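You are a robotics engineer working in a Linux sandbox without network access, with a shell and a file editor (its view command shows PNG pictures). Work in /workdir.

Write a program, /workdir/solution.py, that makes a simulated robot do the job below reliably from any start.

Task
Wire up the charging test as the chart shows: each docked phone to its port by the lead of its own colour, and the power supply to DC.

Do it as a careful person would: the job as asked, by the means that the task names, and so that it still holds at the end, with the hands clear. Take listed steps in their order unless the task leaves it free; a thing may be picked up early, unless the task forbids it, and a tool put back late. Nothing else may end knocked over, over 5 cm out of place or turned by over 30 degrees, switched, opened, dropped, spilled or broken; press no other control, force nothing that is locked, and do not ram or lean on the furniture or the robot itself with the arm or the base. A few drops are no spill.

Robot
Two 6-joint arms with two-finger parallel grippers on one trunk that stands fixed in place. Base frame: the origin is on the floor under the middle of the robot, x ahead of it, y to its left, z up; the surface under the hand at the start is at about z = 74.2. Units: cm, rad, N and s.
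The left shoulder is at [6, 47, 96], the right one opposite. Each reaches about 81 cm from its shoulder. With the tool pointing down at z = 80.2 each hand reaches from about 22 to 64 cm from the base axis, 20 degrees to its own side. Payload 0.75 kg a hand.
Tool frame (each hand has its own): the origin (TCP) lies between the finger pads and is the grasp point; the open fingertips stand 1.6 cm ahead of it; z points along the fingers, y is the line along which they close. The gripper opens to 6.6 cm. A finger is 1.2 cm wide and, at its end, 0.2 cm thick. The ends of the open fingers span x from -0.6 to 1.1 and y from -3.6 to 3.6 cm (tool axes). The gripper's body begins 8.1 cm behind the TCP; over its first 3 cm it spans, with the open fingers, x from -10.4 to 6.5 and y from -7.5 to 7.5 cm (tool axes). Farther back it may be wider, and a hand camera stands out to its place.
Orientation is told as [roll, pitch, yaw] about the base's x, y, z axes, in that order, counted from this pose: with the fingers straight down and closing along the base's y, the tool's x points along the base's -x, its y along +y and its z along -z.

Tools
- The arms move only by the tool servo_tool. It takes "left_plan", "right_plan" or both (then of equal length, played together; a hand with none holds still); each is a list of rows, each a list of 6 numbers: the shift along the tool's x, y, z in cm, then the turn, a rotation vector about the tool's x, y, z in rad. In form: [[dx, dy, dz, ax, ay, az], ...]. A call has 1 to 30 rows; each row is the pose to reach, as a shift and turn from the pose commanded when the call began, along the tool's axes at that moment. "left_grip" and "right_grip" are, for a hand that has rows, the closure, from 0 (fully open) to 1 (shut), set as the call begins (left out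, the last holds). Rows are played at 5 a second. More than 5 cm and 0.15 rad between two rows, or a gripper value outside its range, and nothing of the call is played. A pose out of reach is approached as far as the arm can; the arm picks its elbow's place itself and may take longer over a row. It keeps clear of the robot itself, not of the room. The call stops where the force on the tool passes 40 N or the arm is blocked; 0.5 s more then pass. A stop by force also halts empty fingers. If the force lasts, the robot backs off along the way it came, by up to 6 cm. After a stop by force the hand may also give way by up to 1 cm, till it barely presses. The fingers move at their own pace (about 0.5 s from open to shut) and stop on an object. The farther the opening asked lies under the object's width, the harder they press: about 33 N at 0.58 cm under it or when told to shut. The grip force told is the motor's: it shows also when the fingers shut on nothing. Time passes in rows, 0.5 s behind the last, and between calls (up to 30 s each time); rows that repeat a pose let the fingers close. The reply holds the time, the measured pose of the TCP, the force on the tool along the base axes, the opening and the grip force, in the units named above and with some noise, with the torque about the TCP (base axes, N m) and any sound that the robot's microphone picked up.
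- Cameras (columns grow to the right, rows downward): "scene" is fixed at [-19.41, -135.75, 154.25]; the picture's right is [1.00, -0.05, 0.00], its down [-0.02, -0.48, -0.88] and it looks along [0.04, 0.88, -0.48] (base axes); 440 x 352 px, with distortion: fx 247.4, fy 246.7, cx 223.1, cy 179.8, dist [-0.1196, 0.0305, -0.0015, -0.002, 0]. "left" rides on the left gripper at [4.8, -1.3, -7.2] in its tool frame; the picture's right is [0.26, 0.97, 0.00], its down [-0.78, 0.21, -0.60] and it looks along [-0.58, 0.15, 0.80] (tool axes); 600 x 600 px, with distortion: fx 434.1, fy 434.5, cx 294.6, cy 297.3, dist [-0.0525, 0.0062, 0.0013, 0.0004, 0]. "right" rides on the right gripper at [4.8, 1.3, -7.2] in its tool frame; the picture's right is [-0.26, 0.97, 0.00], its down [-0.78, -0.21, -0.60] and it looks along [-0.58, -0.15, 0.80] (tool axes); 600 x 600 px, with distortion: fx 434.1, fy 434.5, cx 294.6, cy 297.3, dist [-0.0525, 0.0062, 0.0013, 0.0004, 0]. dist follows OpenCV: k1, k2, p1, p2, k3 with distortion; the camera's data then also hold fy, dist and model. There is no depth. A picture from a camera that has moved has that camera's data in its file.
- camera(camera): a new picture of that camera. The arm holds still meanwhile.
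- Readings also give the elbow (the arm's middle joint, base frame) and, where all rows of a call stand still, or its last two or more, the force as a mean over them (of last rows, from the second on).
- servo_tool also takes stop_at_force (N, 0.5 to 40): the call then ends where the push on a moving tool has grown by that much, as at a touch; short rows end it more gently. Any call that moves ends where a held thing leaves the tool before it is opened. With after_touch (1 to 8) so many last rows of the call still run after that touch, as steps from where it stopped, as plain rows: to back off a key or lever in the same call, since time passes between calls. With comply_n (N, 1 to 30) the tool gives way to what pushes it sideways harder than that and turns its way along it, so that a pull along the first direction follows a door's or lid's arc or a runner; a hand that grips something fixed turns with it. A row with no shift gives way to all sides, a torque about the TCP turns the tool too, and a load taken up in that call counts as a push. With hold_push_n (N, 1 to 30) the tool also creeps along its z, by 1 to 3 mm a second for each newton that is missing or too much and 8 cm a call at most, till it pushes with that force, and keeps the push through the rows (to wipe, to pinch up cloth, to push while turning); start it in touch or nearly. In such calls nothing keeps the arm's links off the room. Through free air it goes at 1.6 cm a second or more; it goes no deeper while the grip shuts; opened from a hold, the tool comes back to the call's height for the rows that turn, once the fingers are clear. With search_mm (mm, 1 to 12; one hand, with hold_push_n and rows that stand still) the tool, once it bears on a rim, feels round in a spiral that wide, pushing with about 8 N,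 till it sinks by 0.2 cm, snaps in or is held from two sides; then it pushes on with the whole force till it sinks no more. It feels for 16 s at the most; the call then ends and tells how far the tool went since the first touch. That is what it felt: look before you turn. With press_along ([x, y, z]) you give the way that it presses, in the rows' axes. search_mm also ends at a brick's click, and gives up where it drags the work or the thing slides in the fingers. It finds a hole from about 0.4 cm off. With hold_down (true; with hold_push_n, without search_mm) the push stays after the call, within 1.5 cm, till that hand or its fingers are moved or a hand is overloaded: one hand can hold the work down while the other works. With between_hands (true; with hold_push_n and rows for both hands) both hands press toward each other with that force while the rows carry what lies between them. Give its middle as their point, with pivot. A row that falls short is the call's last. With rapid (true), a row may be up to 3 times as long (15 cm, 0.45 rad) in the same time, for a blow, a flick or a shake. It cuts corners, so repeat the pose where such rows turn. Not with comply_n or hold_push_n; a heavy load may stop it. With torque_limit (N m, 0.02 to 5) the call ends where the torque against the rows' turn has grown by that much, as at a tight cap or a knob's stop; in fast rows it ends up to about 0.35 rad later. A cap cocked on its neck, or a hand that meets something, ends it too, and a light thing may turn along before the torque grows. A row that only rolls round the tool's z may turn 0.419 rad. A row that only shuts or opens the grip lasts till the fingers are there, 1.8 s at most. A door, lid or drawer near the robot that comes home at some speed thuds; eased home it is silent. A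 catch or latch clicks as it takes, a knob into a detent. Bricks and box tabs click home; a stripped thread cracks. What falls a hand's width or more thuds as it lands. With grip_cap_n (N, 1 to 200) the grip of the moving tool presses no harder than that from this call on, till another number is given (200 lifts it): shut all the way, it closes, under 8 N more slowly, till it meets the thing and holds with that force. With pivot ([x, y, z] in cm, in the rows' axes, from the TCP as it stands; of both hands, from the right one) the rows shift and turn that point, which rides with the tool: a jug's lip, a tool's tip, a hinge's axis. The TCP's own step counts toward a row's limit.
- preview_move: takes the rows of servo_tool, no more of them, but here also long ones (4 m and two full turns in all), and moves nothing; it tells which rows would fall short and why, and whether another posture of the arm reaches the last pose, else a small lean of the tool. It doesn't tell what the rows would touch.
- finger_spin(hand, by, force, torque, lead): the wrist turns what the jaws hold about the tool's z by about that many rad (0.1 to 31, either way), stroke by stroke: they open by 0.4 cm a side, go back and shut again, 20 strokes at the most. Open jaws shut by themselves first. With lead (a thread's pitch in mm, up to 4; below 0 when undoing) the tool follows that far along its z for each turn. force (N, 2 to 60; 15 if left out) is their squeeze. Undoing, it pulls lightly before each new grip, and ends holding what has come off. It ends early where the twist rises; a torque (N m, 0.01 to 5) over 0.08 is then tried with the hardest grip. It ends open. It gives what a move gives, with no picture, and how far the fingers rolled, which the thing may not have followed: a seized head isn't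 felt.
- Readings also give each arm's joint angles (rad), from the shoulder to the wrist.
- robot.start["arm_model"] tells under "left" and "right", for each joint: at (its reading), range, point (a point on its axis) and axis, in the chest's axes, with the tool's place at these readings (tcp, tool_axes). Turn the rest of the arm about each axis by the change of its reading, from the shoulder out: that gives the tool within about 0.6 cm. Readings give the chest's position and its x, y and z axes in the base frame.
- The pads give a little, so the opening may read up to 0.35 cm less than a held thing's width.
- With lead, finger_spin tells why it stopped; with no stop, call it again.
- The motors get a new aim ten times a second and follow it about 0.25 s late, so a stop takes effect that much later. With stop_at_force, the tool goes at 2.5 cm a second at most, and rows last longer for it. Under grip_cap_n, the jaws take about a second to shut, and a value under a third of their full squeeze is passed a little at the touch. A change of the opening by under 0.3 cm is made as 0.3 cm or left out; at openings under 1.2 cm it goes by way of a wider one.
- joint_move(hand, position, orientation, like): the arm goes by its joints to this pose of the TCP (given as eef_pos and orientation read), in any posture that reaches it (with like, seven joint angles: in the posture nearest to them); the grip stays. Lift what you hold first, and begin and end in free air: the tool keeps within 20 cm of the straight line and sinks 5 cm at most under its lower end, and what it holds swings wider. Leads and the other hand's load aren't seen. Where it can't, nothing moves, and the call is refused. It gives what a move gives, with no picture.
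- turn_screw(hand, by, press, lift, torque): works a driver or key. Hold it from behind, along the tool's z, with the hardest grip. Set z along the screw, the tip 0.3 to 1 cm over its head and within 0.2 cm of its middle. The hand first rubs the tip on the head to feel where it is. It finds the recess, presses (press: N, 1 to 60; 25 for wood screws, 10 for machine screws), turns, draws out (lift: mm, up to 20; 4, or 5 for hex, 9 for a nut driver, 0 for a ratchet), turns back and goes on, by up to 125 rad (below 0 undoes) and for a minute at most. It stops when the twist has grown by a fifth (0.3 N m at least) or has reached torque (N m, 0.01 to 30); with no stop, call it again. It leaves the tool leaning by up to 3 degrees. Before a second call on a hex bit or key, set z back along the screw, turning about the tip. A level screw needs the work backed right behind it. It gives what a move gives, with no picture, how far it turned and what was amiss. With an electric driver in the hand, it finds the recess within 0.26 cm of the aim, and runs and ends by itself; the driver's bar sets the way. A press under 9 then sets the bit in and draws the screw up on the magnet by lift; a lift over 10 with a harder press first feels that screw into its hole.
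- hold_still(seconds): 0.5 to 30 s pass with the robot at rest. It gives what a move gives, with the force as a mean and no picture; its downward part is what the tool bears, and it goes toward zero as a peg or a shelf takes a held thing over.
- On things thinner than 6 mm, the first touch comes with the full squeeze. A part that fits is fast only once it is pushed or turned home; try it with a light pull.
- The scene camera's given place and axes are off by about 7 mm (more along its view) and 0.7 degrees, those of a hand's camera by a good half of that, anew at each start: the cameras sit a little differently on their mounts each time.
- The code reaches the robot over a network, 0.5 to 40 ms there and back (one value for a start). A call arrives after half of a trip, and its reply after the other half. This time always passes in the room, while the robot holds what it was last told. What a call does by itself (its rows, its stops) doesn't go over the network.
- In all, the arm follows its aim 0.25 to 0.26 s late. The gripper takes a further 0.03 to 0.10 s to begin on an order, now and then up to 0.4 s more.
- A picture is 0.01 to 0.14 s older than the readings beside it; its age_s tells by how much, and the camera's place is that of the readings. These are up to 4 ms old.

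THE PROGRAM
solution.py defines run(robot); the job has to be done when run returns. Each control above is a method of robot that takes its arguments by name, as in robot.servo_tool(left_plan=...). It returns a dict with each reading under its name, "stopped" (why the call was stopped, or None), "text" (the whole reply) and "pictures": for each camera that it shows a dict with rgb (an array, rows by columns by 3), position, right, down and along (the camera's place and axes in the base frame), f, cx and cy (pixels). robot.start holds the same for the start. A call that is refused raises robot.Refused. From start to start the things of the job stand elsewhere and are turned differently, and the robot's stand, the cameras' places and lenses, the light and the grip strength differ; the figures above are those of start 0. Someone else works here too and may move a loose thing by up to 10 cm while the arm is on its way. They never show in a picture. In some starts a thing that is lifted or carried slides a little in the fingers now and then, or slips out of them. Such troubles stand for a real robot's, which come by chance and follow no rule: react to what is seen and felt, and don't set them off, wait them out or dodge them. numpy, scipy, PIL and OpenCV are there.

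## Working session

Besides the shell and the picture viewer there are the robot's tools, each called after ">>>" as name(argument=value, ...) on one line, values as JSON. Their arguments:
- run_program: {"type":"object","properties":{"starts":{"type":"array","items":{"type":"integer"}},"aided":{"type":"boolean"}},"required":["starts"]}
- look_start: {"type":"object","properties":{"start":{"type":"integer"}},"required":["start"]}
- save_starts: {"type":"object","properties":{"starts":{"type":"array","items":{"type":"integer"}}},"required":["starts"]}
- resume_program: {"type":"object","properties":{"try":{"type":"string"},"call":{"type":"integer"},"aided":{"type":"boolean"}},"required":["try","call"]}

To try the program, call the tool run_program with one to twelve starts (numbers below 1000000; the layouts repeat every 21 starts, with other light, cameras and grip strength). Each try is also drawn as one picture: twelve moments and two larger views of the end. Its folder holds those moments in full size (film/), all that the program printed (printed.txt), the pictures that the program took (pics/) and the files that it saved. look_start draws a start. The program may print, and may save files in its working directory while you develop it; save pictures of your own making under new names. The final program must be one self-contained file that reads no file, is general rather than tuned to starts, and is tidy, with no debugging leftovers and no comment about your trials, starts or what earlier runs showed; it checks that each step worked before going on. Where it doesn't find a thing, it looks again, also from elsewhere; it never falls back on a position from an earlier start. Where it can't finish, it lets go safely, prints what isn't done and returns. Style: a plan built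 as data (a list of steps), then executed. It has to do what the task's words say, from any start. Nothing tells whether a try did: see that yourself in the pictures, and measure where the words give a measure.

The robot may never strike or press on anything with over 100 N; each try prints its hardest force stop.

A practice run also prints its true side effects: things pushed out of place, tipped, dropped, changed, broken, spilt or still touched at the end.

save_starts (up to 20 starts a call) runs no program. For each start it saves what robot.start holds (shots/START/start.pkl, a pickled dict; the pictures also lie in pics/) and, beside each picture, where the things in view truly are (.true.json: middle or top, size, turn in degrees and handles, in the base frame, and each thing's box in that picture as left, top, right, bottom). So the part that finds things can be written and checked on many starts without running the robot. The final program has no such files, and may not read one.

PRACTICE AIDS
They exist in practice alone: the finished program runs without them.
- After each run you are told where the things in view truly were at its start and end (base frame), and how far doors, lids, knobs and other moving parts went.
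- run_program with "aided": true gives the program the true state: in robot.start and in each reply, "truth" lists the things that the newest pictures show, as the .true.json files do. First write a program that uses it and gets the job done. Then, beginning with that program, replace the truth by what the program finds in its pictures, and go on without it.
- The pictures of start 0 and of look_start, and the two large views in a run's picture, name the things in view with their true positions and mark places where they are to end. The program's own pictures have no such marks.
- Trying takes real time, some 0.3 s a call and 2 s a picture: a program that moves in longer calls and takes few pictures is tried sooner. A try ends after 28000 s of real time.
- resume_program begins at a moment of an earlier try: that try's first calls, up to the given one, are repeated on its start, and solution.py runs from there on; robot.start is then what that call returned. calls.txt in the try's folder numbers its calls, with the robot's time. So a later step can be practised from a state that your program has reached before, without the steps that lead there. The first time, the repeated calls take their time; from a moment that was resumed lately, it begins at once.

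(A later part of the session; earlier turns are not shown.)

```bash
cd /workdir; ls; ls dev dev/src; wc -l dev/src/*.py; cat dev/build.sh; cat dev/src/1_geometry.py dev/src/2_pictures.py
```

```text
dev
pics
runs
shots
solution.py
start0
dev:
__pycache__
an1.py
an2.py
an3.py
an4.py
an5.py
an6.py
an7.py
an8.py
an9.py
ba0.py
ba1.py
ba2.py
ba3.py
build.sh
core.py
data.py
dbg.py
exp.py
exp2.py
lib.py
m1.png
m2.png
m3.png
m4.png
mont.py
plot.py
res1.pkl
res2.pkl
src
t1.py
t2.py
t3.py
vis.py
wrap.py
z.png
zoom.py

dev/src:
1_geometry.py
2_pictures.py
3_shapes.py
4_arm.py
5_calibration.py
6_plugs.py
   97 dev/src/1_geometry.py
  206 dev/src/2_pictures.py
  124 dev/src/3_shapes.py
  139 dev/src/4_arm.py
   87 dev/src/5_calibration.py
  166 dev/src/6_plugs.py
  819 total
#!/bin/sh
cd /workdir/dev && cat src/*.py > core.py
"""Wire up the charging test as its chart shows.

Lengths are in cm, angles in rad and forces in N; a pose is a 4x4 matrix.
The rig frame lies on the mat under the middle of the charger's front, with x
into the rig, y to the left and z up. A plug's frame lies in the middle of its
body, with x toward its metal tip.
"""
from dataclasses import dataclass

import cv2
import numpy as np
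from scipy.optimize import linear_sum_assignment
from scipy.spatial.transform import Rotation

HANDS = ("left", "right")
MAT_Z = 74.2
X, Y, Z = np.eye(3)
DEG = np.pi / 180
FINGERS_DOWN = np.diag([-1.0, 1.0, -1.0])


class Trouble(Exception):
    """A step did not work."""


# ------------------------------------------------------------------ geometry

def unit(v):
    v = np.asarray(v, float)
    return v / (np.linalg.norm(v, axis=-1, keepdims=True) + 1e-12)


def wrap(angle):
    return (angle + np.pi) % (2 * np.pi) - np.pi


def frame(place=(0, 0, 0), turn=(0, 0, 0)):
    """The pose with this origin and this rotation matrix or vector."""
    turn = np.array(turn, float)
    pose = np.eye(4)
    pose[:3, :3] = turn if turn.ndim == 2 else cv2.Rodrigues(turn)[0]
    pose[:3, 3] = place
    return pose


def inv(pose):
    back = pose[:3, :3].T
    return frame(-back @ pose[:3, 3], back)


def apply(pose, points):
    return np.asarray(points, float) @ pose[:3, :3].T + pose[:3, 3]


def twist(pose):
    return np.r_[pose[:3, 3], Rotation.from_matrix(pose[:3, :3]).as_rotvec()]


def untwist(vector):
    return frame(vector[:3], vector[3:])


def adjoint(pose):
    """Takes a small twist from the pose's own axes to its parent's."""
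    turn, out = pose[:3, :3], np.zeros((6, 6))
    out[:3, :3] = out[3:, 3:] = turn
    out[:3, 3:] = np.cross(pose[:3, 3], turn.T).T
    return out


def spread(pose, sigmas):
    """Covariance, in the parent's axes, of errors given in the pose's own."""
    carry = adjoint(pose) * np.asarray(sigmas, float)
    return carry @ carry.T


def shifted(pose, by):
    return frame(by) @ pose


def heading(pose):
    return np.arctan2(pose[1, 0], pose[0, 0])


def tool_pose(place, angles):
    """The tool at this place and [roll, pitch, yaw]."""
    return frame(place, Rotation.from_euler("xyz", angles).as_matrix() @ FINGERS_DOWN)


def tool_angles(pose):
    return Rotation.from_matrix(pose[:3, :3] @ FINGERS_DOWN).as_euler("xyz")


def grid(*axes):
    return np.stack(np.meshgrid(*axes, indexing="ij"), -1).reshape(-1, len(axes)).astype(float)


# ------------------------------------------------------------------ pictures

HUES = {"red": 28 * DEG, "yellow": 80 * DEG, "green": 160 * DEG, "blue": -112 * DEG}
STEP, RIDGE, GROOVE, EITHER = range(4)


def sample(image, pixels):
    """The image at these pixel places, which have any leading shape."""
    flat = pixels.reshape(-1, 2).astype(np.float32)
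    count, row = len(flat), 1024
    flat = np.resize(flat, (count // row + 1, row, 2))
    values = cv2.remap(image, flat, None, cv2.INTER_LINEAR)
    return values.reshape((-1,) + image.shape[2:])[:count].reshape(pixels.shape[:-1] + image.shape[2:])


def ramp(values, low, high):
    return np.clip((values - low) / (high - low), 0, 1)


class View:
    """A hand camera's picture, upright and free of distortion."""

    def __init__(self, picture):
        rows, columns = picture["rgb"].shape[:2]
        self.focal = np.array([picture["f"], picture.get("fy", picture["f"])])
        lens = np.array([[self.focal[0], 0, picture["cx"]], [0, self.focal[1], picture["cy"]], [0, 0, 1.0]])
        bend = np.asarray(picture.get("dist", np.zeros(5)), float)
        maps = cv2.initUndistortRectifyMap(lens, bend, None, lens, (columns, rows), cv2.CV_32FC1)
        flat = cv2.remap(np.ascontiguousarray(picture["rgb"]), *maps, cv2.INTER_CUBIC,
                         borderMode=cv2.BORDER_REPLICATE)
        self.rgb = flat[::-1, ::-1].astype(np.float32)
        self.size = np.array([columns, rows])
        self.centre = self.size - 1 - lens[:2, 2]
        axes = np.array([picture["right"], picture["down"], picture["along"]]).T * [-1, -1, 1]
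        self.told = frame(picture["position"], Rotation.from_matrix(axes).as_matrix())
        self.light = np.log(self.rgb.mean(2) + 20)
        self.chroma = self._chroma()
        self.clear = np.ones((rows, columns), np.float32)
        self._slopes = {}

    def _chroma(self):
        """Two colour axes that ignore brightness, with the colour cast taken out."""
        logs = np.log(cv2.GaussianBlur(self.rgb, (0, 0), 0.7) + 12)
        chroma = logs @ np.array([[1, 0.577], [-1, 0.577], [0, -1.155]], np.float32) * 0.707
        lit = chroma[::4, ::4][self.light[::4, ::4] >= np.median(self.light)]
        return chroma - np.median(lit, axis=0)

    def colour(self, name):
        """How surely each pixel has this colour, from 0 to 1."""
        along = self.chroma @ np.float32([np.cos(HUES[name]), np.sin(HUES[name])])
        across = self.chroma @ np.float32([-np.sin(HUES[name]), np.cos(HUES[name])])
        return ramp(along, 0.15, 0.35) * ramp(np.arctan2(np.abs(across), along), 0.55, 0.4)

    def coloured(self):
        return ramp(np.linalg.norm(self.chroma, axis=2), 0.15, 0.35)

    def pixels(self, points):
        return points[..., :2] / np.maximum(points[..., 2:], 0.1) * self.focal + self.centre

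    def rays(self, pixels):
        flat = (pixels - self.centre) / self.focal
        return np.concatenate([flat, np.ones_like(flat[..., :1])], -1)

    def slopes(self, blur, key="light"):
        """First and second derivatives of the brightness or of one colour."""
        if (blur, key) not in self._slopes:
            if key in HUES:
                image = self.chroma @ np.float32([np.cos(HUES[key]), np.sin(HUES[key])])
            else:
                image = self.light
            image = cv2.GaussianBlur(image, (0, 0), blur)
            first = [cv2.Sobel(image, -1, *order, scale=blur / 8) for order in ((1, 0), (0, 1))]
            second = [cv2.Sobel(image, -1, *order, scale=blur ** 2 / 4) for order in ((2, 0), (1, 1), (0, 2))]
            self._slopes[blur, key] = np.dstack(first), np.dstack(second)
        return self._slopes[blur, key]

    def response(self, pixels, normals, kinds, blur, key="light"):
        """Edge strength at pixels[i, :] for an edge of kinds[i] across normals[i]."""
        first, second = (sample(image, pixels) for image in self.slopes(blur, key))
        nx, ny, kinds = normals[:, :1], normals[:, 1:], kinds[:, None]
        step = first[..., 0] * nx + first[..., 1] * ny
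        skew = 0.7 * np.abs(first[..., 1] * nx - first[..., 0] * ny)
        ridge = -(second[..., 0] * nx * nx + 2 * second[..., 1] * nx * ny + second[..., 2] * ny * ny)
        return np.select([kinds == STEP, kinds == EITHER, kinds == RIDGE],
                         [step - skew, np.abs(step) - skew, ridge], -ridge)

    def peaks(self, pixels, normals, kinds, reach, key):
        """Offsets along each normal at which an edge lies, and how sure each is."""
        steps = np.arange(-reach - 1, reach + 2)
        line = pixels[:, None] + steps[:, None] * normals[:, None]
        along = normals[:, None, ::-1] * [-1.5, 1.5]
        strength = sum(self.response(line + k * along, normals, kinds, 1.0, key) for k in (-1, 0, 1)) / 3
        before, at, after = strength[:, :-2], strength[:, 1:-1], strength[:, 2:]
        top = (at > before) & (at >= after) & (at > 0.008)
        fraction = 0.5 * (before - after) / np.minimum(before - 2 * at + after, -1e-9)
        return steps[1:-1] + np.where(top, fraction, 0), np.where(top, at ** 2 / (at ** 2 + 0.025 ** 2), 0)

    def motion(self, points, normals):
        """Pixels that each point moves along its normal for a twist in camera axes."""
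        scaled = normals * self.focal / points[:, 2:]
        gain = np.c_[scaled, -(scaled * points[:, :2]).sum(1) / points[:, 2]]
        return np.c_[gain, np.cross(points, gain)]


def behind(boxes, eye, points):
    """Which points are hidden from the eye by one of the boxes."""
    rays = points - eye
    rays = np.where(np.abs(rays) < 1e-9, 1e-9, rays)
    low, high = (boxes[:, None, 0] + 0.1 - eye) / rays, (boxes[:, None, 1] - 0.1 - eye) / rays
    enter, leave = np.minimum(low, high).max(2), np.maximum(low, high).min(2)
    return ((enter < leave) & (enter < 1) & (leave > 0)).any(0)


class Edges:
    """A shape known by straight edges: (from, to, bright side, kind, samples)."""

    key = "light"

    def __init__(self, lines, boxes=None, masked=True):
        rows = []
        for start, end, side, kind, count in lines:
            start, end = np.array(start, float), np.array(end, float)
            for part in (np.arange(count) + 0.5) / count:
                rows.append(np.r_[start + part * (end - start), unit(end - start), side, kind])
        rows = np.array(rows)
        self.points, self.along, self.sides, self.kinds = rows[:, :3], rows[:, 3:6], rows[:, 6:9], rows[:, 9]
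        self.boxes, self.masked = boxes, masked

    def outline(self, view, pose):
        """Points, image normals and kinds of the edges that the view should show."""
        points, turn = apply(pose, self.points), pose[:3, :3].T
        pixels = view.pixels(points)
        along = view.pixels(points + 0.01 * self.along @ turn) - pixels
        side = view.pixels(points + 0.01 * self.sides @ turn) - pixels
        normals = unit(along)[:, ::-1] * [-1, 1]
        normals *= np.where((normals * side).sum(1) < 0, -1, 1)[:, None]
        seen = (points[:, 2] > 2) & ((pixels > 4) & (pixels < view.size - 5)).all(1)
        seen &= np.linalg.norm(along, axis=1) * points[:, 2] > 0.002 * view.focal[0]
        if self.masked:
            seen &= sample(view.clear, pixels) > 0.5
        if self.boxes is not None:
            seen &= ~behind(self.boxes, inv(pose)[:3, 3], self.points)
        return points[seen], normals[seen], self.kinds[seen]


@dataclass
class Fit:
    """A shape's pose in camera axes, and what the picture alone says about it."""
    pose: np.ndarray
    info: np.ndarray
    pull: np.ndarray
    support: float
    count: float


def fit(view, shape, guess, cov, start=None, widths=(4, 2.5, 1.5, 1, 1)):
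    """Draws a shape onto the edges in the view, from a guess with this covariance."""
    pose = guess if start is None else start
    prior = np.linalg.inv(cov)
    for width in widths:
        points, normals, kinds = shape.outline(view, pose)
        if len(points) < 6:
            return Fit(guess, np.zeros((6, 6)), np.zeros(6), 0.0, 0.0)
        gain = view.motion(points, normals)
        offsets, sure = view.peaks(view.pixels(points), normals, kinds, int(2.5 * width + 1), shape.key)
        step, strayed = np.zeros(6), twist(pose @ inv(guess))
        for _ in range(4):
            match = sure * np.exp(-0.5 * ((offsets - (gain @ step)[:, None]) / width) ** 2)
            total = match.sum(1)
            errors = (match * offsets).sum(1) / (total + 1e-9)
            weights = total / (total + 0.3)
            weighted = gain.T * weights / width ** 2
            info = weighted @ gain
            step = np.linalg.solve(info + prior, weighted @ errors - prior @ strayed)
        pose = untwist(step) @ pose
    return Fit(pose, info, weighted @ (errors - gain @ step), weights.mean(), weights.sum())


def search(view, points, score, guess, cov, trials):
    """The pose near the guess at which score(pixels of the points, for each trial) is highest."""
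    rng = np.random.default_rng(0)
    prior, root = np.linalg.inv(cov), np.linalg.cholesky(cov)
    points = apply(guess, points)
    tried = rng.standard_normal((trials, 6)) @ root.T * 1.3
    for scale in (0.4, 0.25, 0.15, 0.08, 0.04, 0):
        turns = Rotation.from_rotvec(tried[:, 3:]).as_matrix()
        pixels = view.pixels(np.float32(points @ turns.transpose(0, 2, 1) + tried[:, None, :3]))
        best = tried[np.argsort(0.5 * ((tried @ prior) * tried).sum(1) - score(pixels))[:30]]
        around = np.repeat(best, trials // 90, axis=0)
        steps = scale * rng.uniform(0.2, 1.2, (len(around), 1)) * rng.standard_normal(around.shape)
        tried = np.vstack([best, around + steps @ root.T])
    return untwist(best[0]) @ guess


def search_edges(view, shape, guess, cov):
    points, normals, kinds = shape.outline(view, guess)
    if len(points) < 6:
        return guess

    def score(pixels):
        strength = view.response(pixels.transpose(1, 0, 2), normals, kinds, 2.5, shape.key)
        return 60 * (np.maximum(strength, 0) ** 2 / (strength ** 2 + 0.05 ** 2)).mean(0)

    return search(view, apply(inv(guess), points), score, guess, cov, trials=1500)
```

```bash
cd /workdir; cat dev/src/3_shapes.py dev/src/4_arm.py
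```

```text
# ------------------------------------------------------ the rig and the fingers

DOCKS = (23.5, 14.5, -14.5, -23.5)
PORTS = {"1": 7.0, "2": 3.5, "3": 0.0, "4": -3.5, "DC": -7.0}
OUTLET = -33.5
DOCK_SOCKET_Z, PORT_Z, OUTLET_Z = 3.4, 3.14, 3.18
CHARGER = ((0.05, -9.1, 0), (10.75, 9.1, 6.17))
SUPPLY = ((0.03, -37.55, 0), (16.0, -29.43, 10.93))
DOCK_BEDS = [((1.3, 10, 0), (15.3, 28, 3.8)), ((1.3, -28, 0), (15.3, -10, 3.8))]
DOCK_POSTS = [((-0.47, y + side * 3.5 - 1, 0), (1.3, y + side * 3.5 + 1, 3.7)) for y in DOCKS for side in (1, -1)]
RIG_BOXES = np.array([CHARGER, SUPPLY] + DOCK_BEDS + DOCK_POSTS, float)


def oblong(x, y, z, half_wide, half_high, kind, samples, bright=1):
    """The four sides of an upright rectangle that faces the robot."""
    wide, high = half_wide - 0.24 * half_high, 0.76 * half_high
    lines = []
    for s in (1, -1):
        lines.append(((x, y - wide, z + s * half_high), (x, y + wide, z + s * half_high), -s * bright * Z, kind, samples))
        lines.append(((x, y + s * half_wide, z - high), (x, y + s * half_wide, z + high), -s * bright * Y, kind, 4))
    return lines


def ring(x, y, z, radius, kind):
    lines = []
    for angle in np.arange(16) * np.pi / 8:
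        out = np.array([0, np.cos(angle), np.sin(angle)])
        middle, along = np.array([x, y, z]) + radius * out, 0.01 * np.cross(X, out)
        lines.append((middle - along, middle + along, out, kind, 1))
    return lines


def dock_edges(y):
    lines = oblong(0, y, DOCK_SOCKET_Z, 0.511, 0.217, RIDGE, 6)
    lines.append(((0, y - 2.2, 3.08), (0, y + 2.2, 3.08), Z, EITHER, 4))
    lines.append(((14.13, y - 3, 4.15), (14.13, y + 3, 4.15), X, STEP, 5))
    for s in (1, -1):
        inner, outer, front = y + s * 2.5, y + s * 4.5, -0.47
        lines += [((front, inner + s * 0.1, 0.05), (front, outer - s * 0.1, 0.05), Z, STEP, 4),
                  ((front, inner + s * 0.1, 3.71), (front, outer - s * 0.1, 3.71), Z, EITHER, 3),
                  ((front, inner, 0.2), (front, inner, 3.5), s * Y, EITHER, 6),
                  ((1.5, y + s * 3.444, 4.15), (13.6, y + s * 3.444, 4.15), s * Y, STEP, 9)]
        if y + s * 9 not in DOCKS:
            lines.append(((front, outer, 0.2), (front, outer, 3.5), Y, EITHER, 6))
        elif s > 0:
            lines += [((front, outer, 0.2), (front, outer, 3.5), Y, GROOVE, 6),
                      ((1.5, outer, 4.15), (14.1, outer, 4.15), Y, GROOVE, 6)]
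    return lines


def rig_edges():
    lines = [line for y in DOCKS for line in dock_edges(y)]
    (front, right, _), (back, left, top) = CHARGER
    for name, y in PORTS.items():
        round_port = name == "DC"
        lines += ring(front, y, PORT_Z, 0.35, RIDGE) if round_port else oblong(front, y, PORT_Z, 0.698, 0.317, RIDGE, 7)
    lines += [((front, right + 0.3, 0.11), (front, left - 0.3, 0.11), -Z, STEP, 20),
              ((front, right + 0.3, top), (front, left - 0.3, top), Z, STEP, 12),
              ((back, right + 0.3, top), (back, left - 0.3, top), Z, STEP, 14)]
    lines += [((front + 0.5, y, top), (back - 0.5, y, top), np.sign(y) * Y, STEP, 6) for y in (left, right)]
    (front, right, _), (_, left, top) = SUPPLY
    lines += ring(front, OUTLET, OUTLET_Z, 0.304, STEP) + oblong(front, OUTLET, 8.795, 3.336, 1.305, STEP, 8, -1)
    lines += [((front, right + 0.3, 0.21), (front, left - 0.3, 0.21), Z, STEP, 10),
              ((front, right + 0.3, top), (front, left - 0.3, top), Z, EITHER, 8)]
    lines += [((front, y, 0.3), (front, y, top - 0.3), Y, EITHER, 12) for y in (left, right)]
    return Edges(lines, RIG_BOXES)


RIG = rig_edges()
FINGER = {"tip": ((-0.1, -0.009, 1.621), (0.85, 0.004, 1.647)),
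          "front": ((-0.155, -0.02, 1.6), (-2.116, 0.51, -4.0)),
          "outer": ((0.829, 0.139, 1.6), (1.577, 1.622, -2.0))}


def finger_line(name, side, width, parts=(0, 1)):
    """Two points on one edge of one finger, in tool axes."""
    start, end = (np.array(FINGER[name]) + Y * width / 2) * [1, side, 1]
    return np.array([start + part * (end - start) for part in parts])


def finger_edges(width):
    lines = []
    for s in (1, -1):
        lines += [(*finger_line("tip", s, width, (0.25, 0.9)), 0.3 * Z - s * Y, STEP, 5),
                  (*finger_line("front", s, width, (0.04, 0.65)), -0.2 * X - s * Y, STEP, 16),
                  (*finger_line("outer", s, width, (0.04, 0.6)), X + 0.5 * s * Y, STEP, 12)]
    return Edges(lines, masked=False)


def mask_fingers(view, tool, width, margin, sides=(1, -1)):
    """Marks the pixels that the fingers cover; tool is the tool's pose in camera axes."""
    covered = np.zeros(view.clear.shape, np.uint8)
    for side in sides:
        front, outer = (view.pixels(apply(tool, finger_line(name, side, width))) for name in ("front", "outer"))
        tip = view.pixels(apply(tool, finger_line("tip", side, width)))
        far = [line[0] + 3000 * unit(line[1] - line[0]) for line in (front, outer)]
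        cv2.fillConvexPoly(covered, cv2.convexHull(np.int32(np.round([front[0], outer[0], *tip, *far]))), 1)
    view.clear = np.float32(cv2.distanceTransform(1 - covered, cv2.DIST_L2, 3) > margin)


def rig_patches():
    """Points on and before the rig, with how coloured and how dark each looks."""
    groups = [(grid([2, 7, 12], [y + d for y in DOCKS for d in (-2.2, 0, 2.2)], [3.8]), 1, 0),
              (grid([2, 7, 12], [-27.6, -19.5, -18.5, -10.5, 10.5, 18.5, 19.5, 27.6], [4.1]), -1, -1),
              (grid([-0.5], [y + d for y in DOCKS for d in (-3.5, 3.5)], [1.8]), -1, -1),
              (grid([1, 5, 9.5], np.linspace(-8, 8, 6), [6.1]), -0.5, 1),
              (grid([0], np.linspace(-8, 8, 6), [1.5]), -0.5, 1),
              (grid([-3], np.linspace(-27, 27, 19), [0]), -0.5, -0.5),
              (grid([17], np.linspace(-26, 26, 19), [4]), -0.5, -1)]
    points = np.vstack([group[0] for group in groups])
    return points, np.vstack([np.tile(group[1:], (len(group[0]), 1)) for group in groups])


def search_rig(view, guess, cov):
    """Coarse pose of the rig in camera axes, by its coloured, light and dark patches."""
    points, looks = rig_patches()
    light = cv2.GaussianBlur(view.light, (0, 0), 2)
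    usual = np.median(light[view.clear > 0])
    coloured = view.coloured()
    dark = ramp(light, usual - 0.15, usual - 0.45) * (1 - coloured)
    image = np.dstack([(2 * cv2.GaussianBlur(part, (0, 0), 2) - 0.7) * view.clear for part in (coloured, dark)])
    return search(view, points, lambda pixels: (sample(image, pixels) * looks).sum((1, 2)), guess, cov, 6000)


# ------------------------------------------------------------------- the arms

OPEN_WIDTH = 6.6
JOINT_STIFFNESS = np.array([80, 400, 280, 35, 110, 8.0]) * 100


class Chain:
    """One arm's kinematics, from the robot's own model."""

    def __init__(self, model, chest):
        self.moving = [i for i, axis in enumerate(model["axis"]) if np.linalg.norm(axis) > 0.5]
        self.zero = np.array(model["at"])[self.moving]
        self.limits = np.array(model["range"])[self.moving]
        self.axes = unit(np.array(model["axis"])[self.moving]) @ chest[:3, :3].T
        self.points = apply(chest, np.array(model["point"])[self.moving])
        self.tool = chest @ frame(model["tcp"], Rotation.from_matrix(np.array(model["tool_axes"]).T).as_matrix())
        self.shoulder = self.points[1]
        self.wrist = apply(inv(self.tool), self.points[4])
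        self.span = np.linalg.norm(np.diff(self.points[[1, 2, 4]], axis=0), axis=1).sum()

    def forward(self, joints):
        """The tool's pose, and its shift and turn for each joint's turn."""
        turn, shift, axes, points = np.eye(3), np.zeros(3), [], []
        for axis, point, angle in zip(self.axes, self.points, joints - self.zero):
            axes.append(turn @ axis)
            points.append(turn @ point + shift)
            link = cv2.Rodrigues(axis * angle)[0]
            shift, turn = shift + turn @ (point - link @ point), turn @ link
        pose = frame(shift, turn) @ self.tool
        return pose, np.vstack([np.cross(axes, pose[:3, 3] - points).T, np.transpose(axes)])

    def inverse(self, goal, joints):
        for _ in range(40):
            pose, jacobian = self.forward(joints)
            error = np.r_[goal[:3, 3] - pose[:3, 3], twist(goal @ inv(pose))[3:]]
            if np.abs(error).max() < 1e-5:
                break
            step = np.linalg.lstsq(jacobian, error, rcond=None)[0]
            joints = joints + step * min(1, 0.3 / np.abs(step).max())
        return joints

    def slack(self, pose):
        """How much farther the wrist could be from the shoulder."""
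        return self.span - np.linalg.norm(apply(pose, self.wrist) - self.shoulder)

    def bearing(self, pose):
        away = apply(pose, self.wrist) - self.shoulder
        return np.arctan2(away[1], away[0])

    def angles(self, pose):
        """Roll, pitch and yaw, the yaw within half a turn of the way the arm points."""
        angles, bearing = tool_angles(pose), self.bearing(pose)
        angles[2] = bearing + wrap(angles[2] - bearing)
        return angles


class Arm:
    """One arm with its camera; its poses are the true ones, as far as calibrated."""

    def __init__(self, robot, name):
        start = robot.start
        self.robot, self.name = robot, name
        chest = frame(start["chest position"], Rotation.from_matrix(np.array(start["chest axes"]).T).as_matrix())
        self.chain = Chain(start["arm_model"][name], chest)
        self.read(start)
        self.aim = self.joints
        self.told_mount = inv(self.chain.forward(self.joints)[0]) @ View(start["pictures"][name]).told
        self.errors = np.zeros(12)
        self.local = np.eye(4)

    def read(self, reply):
        pose = tool_pose(reply[self.name + "_eef_pos"], reply[self.name + "_orientation"])
        self.joints = self.chain.inverse(pose, np.array(reply[self.name + "_joint angles"])[self.chain.moving])
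        self.width = reply[self.name + "_width"]
        self.force = np.array(reply[self.name + "_ft_force"])
        self.reply = reply

    @property
    def mount(self):
        return self.told_mount @ untwist(self.errors[6:])

    @property
    def pose(self):
        return self.pose_at(self.joints)

    def pose_at(self, joints):
        return self.local @ self.chain.forward(joints + self.errors[:6])[0]

    def joints_for(self, pose, near=None):
        near = self.joints if near is None else near
        return self.chain.inverse(inv(self.local) @ pose, near + self.errors[:6]) - self.errors[:6]

    def slack(self, pose):
        return self.chain.slack(inv(self.local) @ pose)

    def play(self, path, opening=None, **options):
        """Moves through these joint postures, one a row. Tells whether it ran to the end."""
        if opening is not None:
            options[self.name + "_grip"] = float(np.clip(1 - opening / OPEN_WIDTH, 0, 1))
        for first in range(0, len(path), 30):
            part = path[first:first + 30]
            origin = inv(self.chain.forward(self.aim)[0])
            rows = [twist(origin @ self.chain.forward(joints)[0]).tolist() for joints in part]
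            reply = self.robot.servo_tool(**{self.name + "_plan": rows}, **options)
            self.read(reply)
            if reply["stopped"]:
                self.aim = self.joints
                return False
            self.aim = part[-1]
        return True

    def move(self, *poses, pace=3.5, rest=1, **options):
        """Moves the tool along straight lines through these poses, at pace cm a row."""
        path, here = [self.aim], self.pose_at(self.aim)
        for goal in poses:
            start = np.r_[here[:3, 3], self.chain.angles(here)]
            change = np.r_[goal[:3, 3], self.chain.angles(goal)] - start
            count = int(max(np.linalg.norm(change[:3]) / pace, np.linalg.norm(change[3:]) / 0.11)) + 1
            for part in np.arange(1, count + 1) / count:
                pose = tool_pose(*np.split(start + part * change, 2))
                path.append(self.joints_for(self.within_reach(pose), path[-1]))
            here = goal
        return self.play(path[1:] + [path[-1]] * rest, **options)

    def within_reach(self, pose):
        lacking = 0.5 - self.slack(pose)
        if lacking <= 0:
            return pose
        return shifted(pose, lacking * unit(self.chain.shoulder - apply(pose, self.chain.wrist)))

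    def grip(self, opening, rows=4):
        self.play([self.aim] * rows, opening)

    def view(self, picture=None):
        view = View(picture or self.robot.camera(camera=self.name)["pictures"][self.name])
        mask_fingers(view, inv(self.mount), self.width, 6)
        return view
```

```bash
cd /workdir; cat dev/src/5_calibration.py dev/src/6_plugs.py
```

```text
# ---------------------------------------------------------------- calibration

ARM_ERRORS = [0.025, 0.025, 0.03, 0.045, 0.045, 0.045] + [0.3] * 3 + [0.007] * 3
PICTURE_NOISE = np.diag([0.03] * 3 + [0.0012] * 3) ** 2


class Calibration:
    """Finds the rig's place, the joints' offsets and the cameras' mounts from all pictures so far."""

    def __init__(self, arms):
        self.arms = arms
        self.expected = np.r_[52.0, 0.0, MAT_Z, 0.0, np.zeros(24)]
        self.prior = np.diag(np.r_[6.0, 13.0, 0.3, 0.2, ARM_ERRORS, ARM_ERRORS] ** -2.0)
        self.state, self.cov = self.expected.copy(), np.linalg.inv(self.prior)
        self.sightings = []

    @property
    def rig(self):
        return frame(self.state[:3], self.state[3] * Z)

    def columns(self, arm):
        first = 4 + 12 * HANDS.index(arm.name)
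        return slice(first, first + 12)

    def predict(self, arm, joints):
        """The pose in camera axes of the rig, or with no joints of the tool, and its gain on the state."""
        gain = np.zeros((6, len(self.state)))
        own = gain[:, self.columns(arm)]
        own[:, 6:] = -np.eye(6)
        if joints is None:
            return inv(arm.mount), gain
        tool, jacobian = arm.chain.forward(joints + arm.errors[:6])
        to_camera = inv(tool @ arm.mount)
        own[:, :6] = -adjoint(to_camera @ frame(tool[:3, 3])) @ jacobian
        gain[:, :4] = adjoint(to_camera @ frame(self.state[:3]))[:, [0, 1, 2, 5]]
        return to_camera @ self.rig, gain

    def expect(self, arm, joints):
        pose, gain = self.predict(arm, joints)
        return pose, gain @ self.cov @ gain.T + PICTURE_NOISE

    def add(self, arm, joints, found):
        soften = np.linalg.inv(np.eye(6) + found.info @ PICTURE_NOISE)
        self.sightings.append((arm, joints, found.pose, soften @ found.info, soften @ found.pull))
        self.solve()

    def solve(self):
        for _ in range(3):
            normal, pull = self.prior.copy(), self.prior @ (self.expected - self.state)
            for arm, joints, seen, info, own_pull in self.sightings:
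                pose, gain = self.predict(arm, joints)
                error = twist(pose @ inv(seen))
                weight = 1 / np.sqrt(1 + error @ info @ error / 12)
                normal += weight * gain.T @ info @ gain
                pull += weight * gain.T @ (own_pull - info @ error)
            self.cov = np.linalg.inv(normal)
            self.state = self.state + self.cov @ pull
            for arm in self.arms:
                arm.errors = self.state[self.columns(arm)]

    def see_fingers(self, arm, view):
        guess, cov = self.expect(arm, None)
        fingers = finger_edges(arm.width)
        found = fit(view, fingers, guess, cov, search_edges(view, fingers, guess, cov))
        if found.support > 0.55:
            self.add(arm, None, found)
            mask_fingers(view, inv(arm.mount), arm.width, 6)

    def see_rig(self, arm, view):
        """Learns from the rig's edges in the view. Tells whether they were found."""
        guess, cov = self.expect(arm, arm.joints)
        points, normals, _ = RIG.outline(view, guess)
        gain = view.motion(points, normals)
        doubt = np.sqrt(np.median(((gain @ cov) * gain).sum(1))) if len(points) else np.inf
        if doubt > 15:
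            found = fit(view, RIG, guess, cov, search_rig(view, guess, cov), (8, 6, 4, 4, 2.5, 1.5, 1, 1))
        elif doubt > 3:
            found = fit(view, RIG, guess, cov, search_edges(view, RIG, guess, cov))
        else:
            found = fit(view, RIG, guess, cov)
        good = found.support > 0.55 and found.count > 50 if doubt > 6 else found.support > 0.4 and found.count > 8
        arm.local = np.eye(4)
        if good:
            self.add(arm, arm.joints, found)
        return found if good else None


# ---------------------------------------------------------------------- plugs

@dataclass(frozen=True)
class Kind:
    """A plug's body by its half sizes and corner radius, and its metal tip's length."""
    half: tuple
    radius: float
    tip: float


KINDS = {"slim": Kind((1.295, 0.638, 0.388), 0.24, 0.6),
         "wide": Kind((1.345, 0.836, 0.436), 0.24, 0.9),
         "round": Kind((1.41, 0.56, 0.5), 0.2, 1.0)}
SLEEVE = ((0.0, 0.345), (0.85, 0.25))


def hull_samples(view, points, spacing):
    """Points along the outline of a convex cloud, their outward normals, and the outline."""
    pixels = np.float32(view.pixels(points))
    order = cv2.convexHull(pixels, returnPoints=False).ravel()
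    order = np.r_[order, order[0]]
    run = np.r_[0, np.cumsum(np.linalg.norm(np.diff(pixels[order], axis=0), axis=1))]
    stops = np.linspace(0, run[-1], int(np.clip(run[-1] / spacing, 12, 120)), endpoint=False)
    samples = np.transpose([np.interp(stops, run, points[order, axis]) for axis in range(3)])
    sides = np.diff(pixels[order], axis=0)[np.minimum(np.searchsorted(run, stops, "right"), len(run) - 1) - 1]
    return samples, unit(sides)[:, ::-1] * [1, -1], pixels[order]


def depth_inside(outline, pixels):
    return np.array([cv2.pointPolygonTest(outline, (float(u), float(v)), True) for u, v in pixels])


class Plug:
    """One sort of plug: its colour, its kind, and the silhouette of its body and sleeve."""

    def __init__(self, colour, name):
        self.colour, self.name = colour, name
        self.kind = kind = KINDS[name]
        self.key = colour if colour in HUES else "light"
        self.nose = frame((kind.half[0] + kind.tip) * X)
        round_off = unit(grid(*[[0, 0.2, 0.42, 0.68, 1]] * 3)[1:]) * kind.radius
        corner = np.unique(round_off.round(4), axis=0) + kind.half - kind.radius
        self.body = (grid(*[[1, -1]] * 3)[:, None] * corner).reshape(-1, 3)
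        turns = np.arange(24) * np.pi / 12
        circle = np.c_[0 * turns, np.cos(turns), np.sin(turns)]
        self.sleeve = np.vstack([radius * circle - (kind.half[0] + back) * X for back, radius in SLEEVE])

    def __str__(self):
        return f"{self.colour} {self.name} plug"

    def template(self, view, pose):
        """Weights that reward the silhouette and punish its surroundings, centred on the plug."""
        scale = view.focal[0] / pose[2, 3]
        reach = int(3.2 * scale)
        middle = view.pixels(pose[:3, 3]) - reach

        def filled(points):
            image = np.zeros((2 * reach + 1,) * 2, np.uint8)
            corners = np.int32(16 * (view.pixels(apply(pose, points)) - middle))
            return cv2.fillConvexPoly(image, cv2.convexHull(corners), 1, shift=4)

        body, sleeve = filled(self.body[::5]), filled(self.sleeve)
        cable = filled(grid([-self.kind.half[0] - 0.6, -4], [-0.6, 0.6], [-0.2, 0.2]))
        away = cv2.distanceTransform(1 - (body | sleeve), cv2.DIST_L2, 3)
        around = (away > 0) & (away < 0.45 * scale) & (cable == 0)
        inside = body + 2.0 * (sleeve > body)
        return np.float32(inside / inside.sum() - around / around.sum())

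    def outline(self, view, pose):
        body, body_normals, body_line = hull_samples(view, apply(pose, self.body), 3)
        sleeve, sleeve_normals, sleeve_line = hull_samples(view, apply(pose, self.sleeve), 3)
        across = np.abs(sleeve_normals @ unit(np.diff(view.pixels(apply(pose, [-X, X])), axis=0)[0])) < 0.4
        points, normals = np.vstack([body, sleeve]), np.vstack([body_normals, sleeve_normals])
        seen = np.r_[depth_inside(sleeve_line, view.pixels(body)) < -3,
                     across & (depth_inside(body_line, view.pixels(sleeve)) < -3)]
        pixels = view.pixels(points)
        seen &= ((pixels > 4) & (pixels < view.size - 5)).all(1) & (sample(view.clear, pixels) > 0.5)
        return points[seen], normals[seen] * (-1 if self.key in HUES else 1), np.full(seen.sum(), STEP)


def refine(view, shape, guess, cov, wide=False):
    """A plug's pose in camera axes, its covariance, and the share of its outline that was found."""
    found = fit(view, shape, guess, cov, search_edges(view, shape, guess, cov) if wide else None)
    return found.pose, np.linalg.inv(0.3 * found.info + np.linalg.inv(cov)), found.support


@dataclass
class Sighting:
    """A plug seen lying on the mat."""
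    plug: Plug
    pose: np.ndarray
    score: float


def lead_mask(view, colour, scale):
    """How surely each pixel belongs to a lead of this colour; scale is in pixels a cm."""
    if colour in HUES:
        return view.colour(colour)
    light = cv2.GaussianBlur(view.light, (0, 0), 1)
    size = int(2.4 * scale) | 1
    ground = cv2.morphologyEx(light, cv2.MORPH_CLOSE, np.ones((size, size), np.uint8))
    return ramp(ground - light, 0.16, 0.32) * (1 - view.coloured())


def on_plane(view, camera, pixels, height):
    """Where the pixels' rays meet a level plane, and how deep in the picture that is."""
    rays = view.rays(pixels) @ camera[:3, :3].T
    depth = (height - camera[2, 3]) / np.minimum(rays[..., 2], -1e-3)
    return camera[:3, 3] + depth[..., None] * rays, depth


def lying(plug, place, yaw, roll=0.0):
    half = plug.kind.half
    height = half[2] * abs(np.cos(roll)) + half[1] * abs(np.sin(roll))
    return frame((place[0], place[1], height), yaw * Z) @ frame(turn=roll * X)


def find_plugs(view, camera, plugs, boxes):
    """The plugs of one colour that lie on the mat in this view; all poses are in rig axes."""
    pixels = grid(np.arange(view.size[1]), np.arange(view.size[0]))[:, ::-1].reshape(*view.clear.shape, 2)
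    places, depth = on_plane(view, camera, pixels, 0.45)
    scale = view.focal[0] / depth
    usable = (view.clear > 0) & (depth < 60) & (places[..., 0] < 4) & (np.abs(places[..., 1]) < 62)
    if not usable.any():
        return []
    mask = lead_mask(view, plugs[0].colour, np.percentile(scale[usable], 90)) * view.clear
    unsure = np.maximum(1 - view.clear, view.coloured())
    evidence = np.pad(np.maximum(mask, 0.4 * unsure), 300, constant_values=0.4).astype(np.float32)
    thick = cv2.distanceTransform(np.uint8(mask > 0.5), cv2.DIST_L2, 5) / scale
    peaks = np.argwhere((thick >= cv2.dilate(thick, np.ones((7, 7)))) & (thick > 0.34) & (thick < 1.3) & usable)
    peaks = peaks[~behind(boxes, camera[:3, 3], places[tuple(peaks.T)])]
    tried, found = [], []
    for row, column in sorted(peaks.tolist(), key=lambda peak: -thick[tuple(peak)]):
        place = places[row, column]
        if len(tried) < 14 and all(np.linalg.norm(place - other) > 1.2 for other in tried):
            tried.append(place)
            found.append(max((match_plug(view, camera, plug, place, evidence) for plug in plugs),
                             key=lambda sighting: sighting.score))
    best = []
    for sighting in sorted(found, key=lambda sighting: -sighting.score):
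        if sighting.score > 0.3 and all(np.linalg.norm((sighting.pose - other.pose)[:3, 3]) > 1.5 for other in best):
            best.append(sighting)
    return best


def match_plug(view, camera, plug, place, evidence):
    """The best pose near a place for this plug: first by its area, then by its outline."""
    def trial(yaw):
        pose = inv(camera) @ lying(plug, place, yaw)
        template, slide = plug.template(view, pose), int(1.2 * view.focal[0] / pose[2, 3])
        middle = np.round(view.pixels(pose[:3, 3])).astype(int)
        (left, top), (right, bottom) = (middle + 300 + sign * (len(template) // 2 + slide) for sign in (-1, 1))
        scores = cv2.matchTemplate(evidence[top:bottom + 1, left:right + 1], template, cv2.TM_CCORR)
        _, score, _, at = cv2.minMaxLoc(scores)
        return score, yaw, tuple(middle + at - slide)

    coarse = max(trial(yaw) for yaw in np.arange(-180, 180, 20) * DEG)
    area, yaw, pixel = max(coarse, *(trial(coarse[1] + turn * DEG) for turn in (-7, 7)))
    pose = lying(plug, on_plane(view, camera, np.array(pixel), plug.kind.half[2])[0], yaw)
    if area < 0.4:
        return Sighting(plug, pose, 0.0)
    guess = inv(camera) @ pose
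    seen, _, support = refine(view, plug, guess, spread(guess, [0.2, 0.2, 0.08, 0.05, 0.05, 0.1]))
    return Sighting(plug, camera @ seen, area * min(support / 0.7, 1.05))
```

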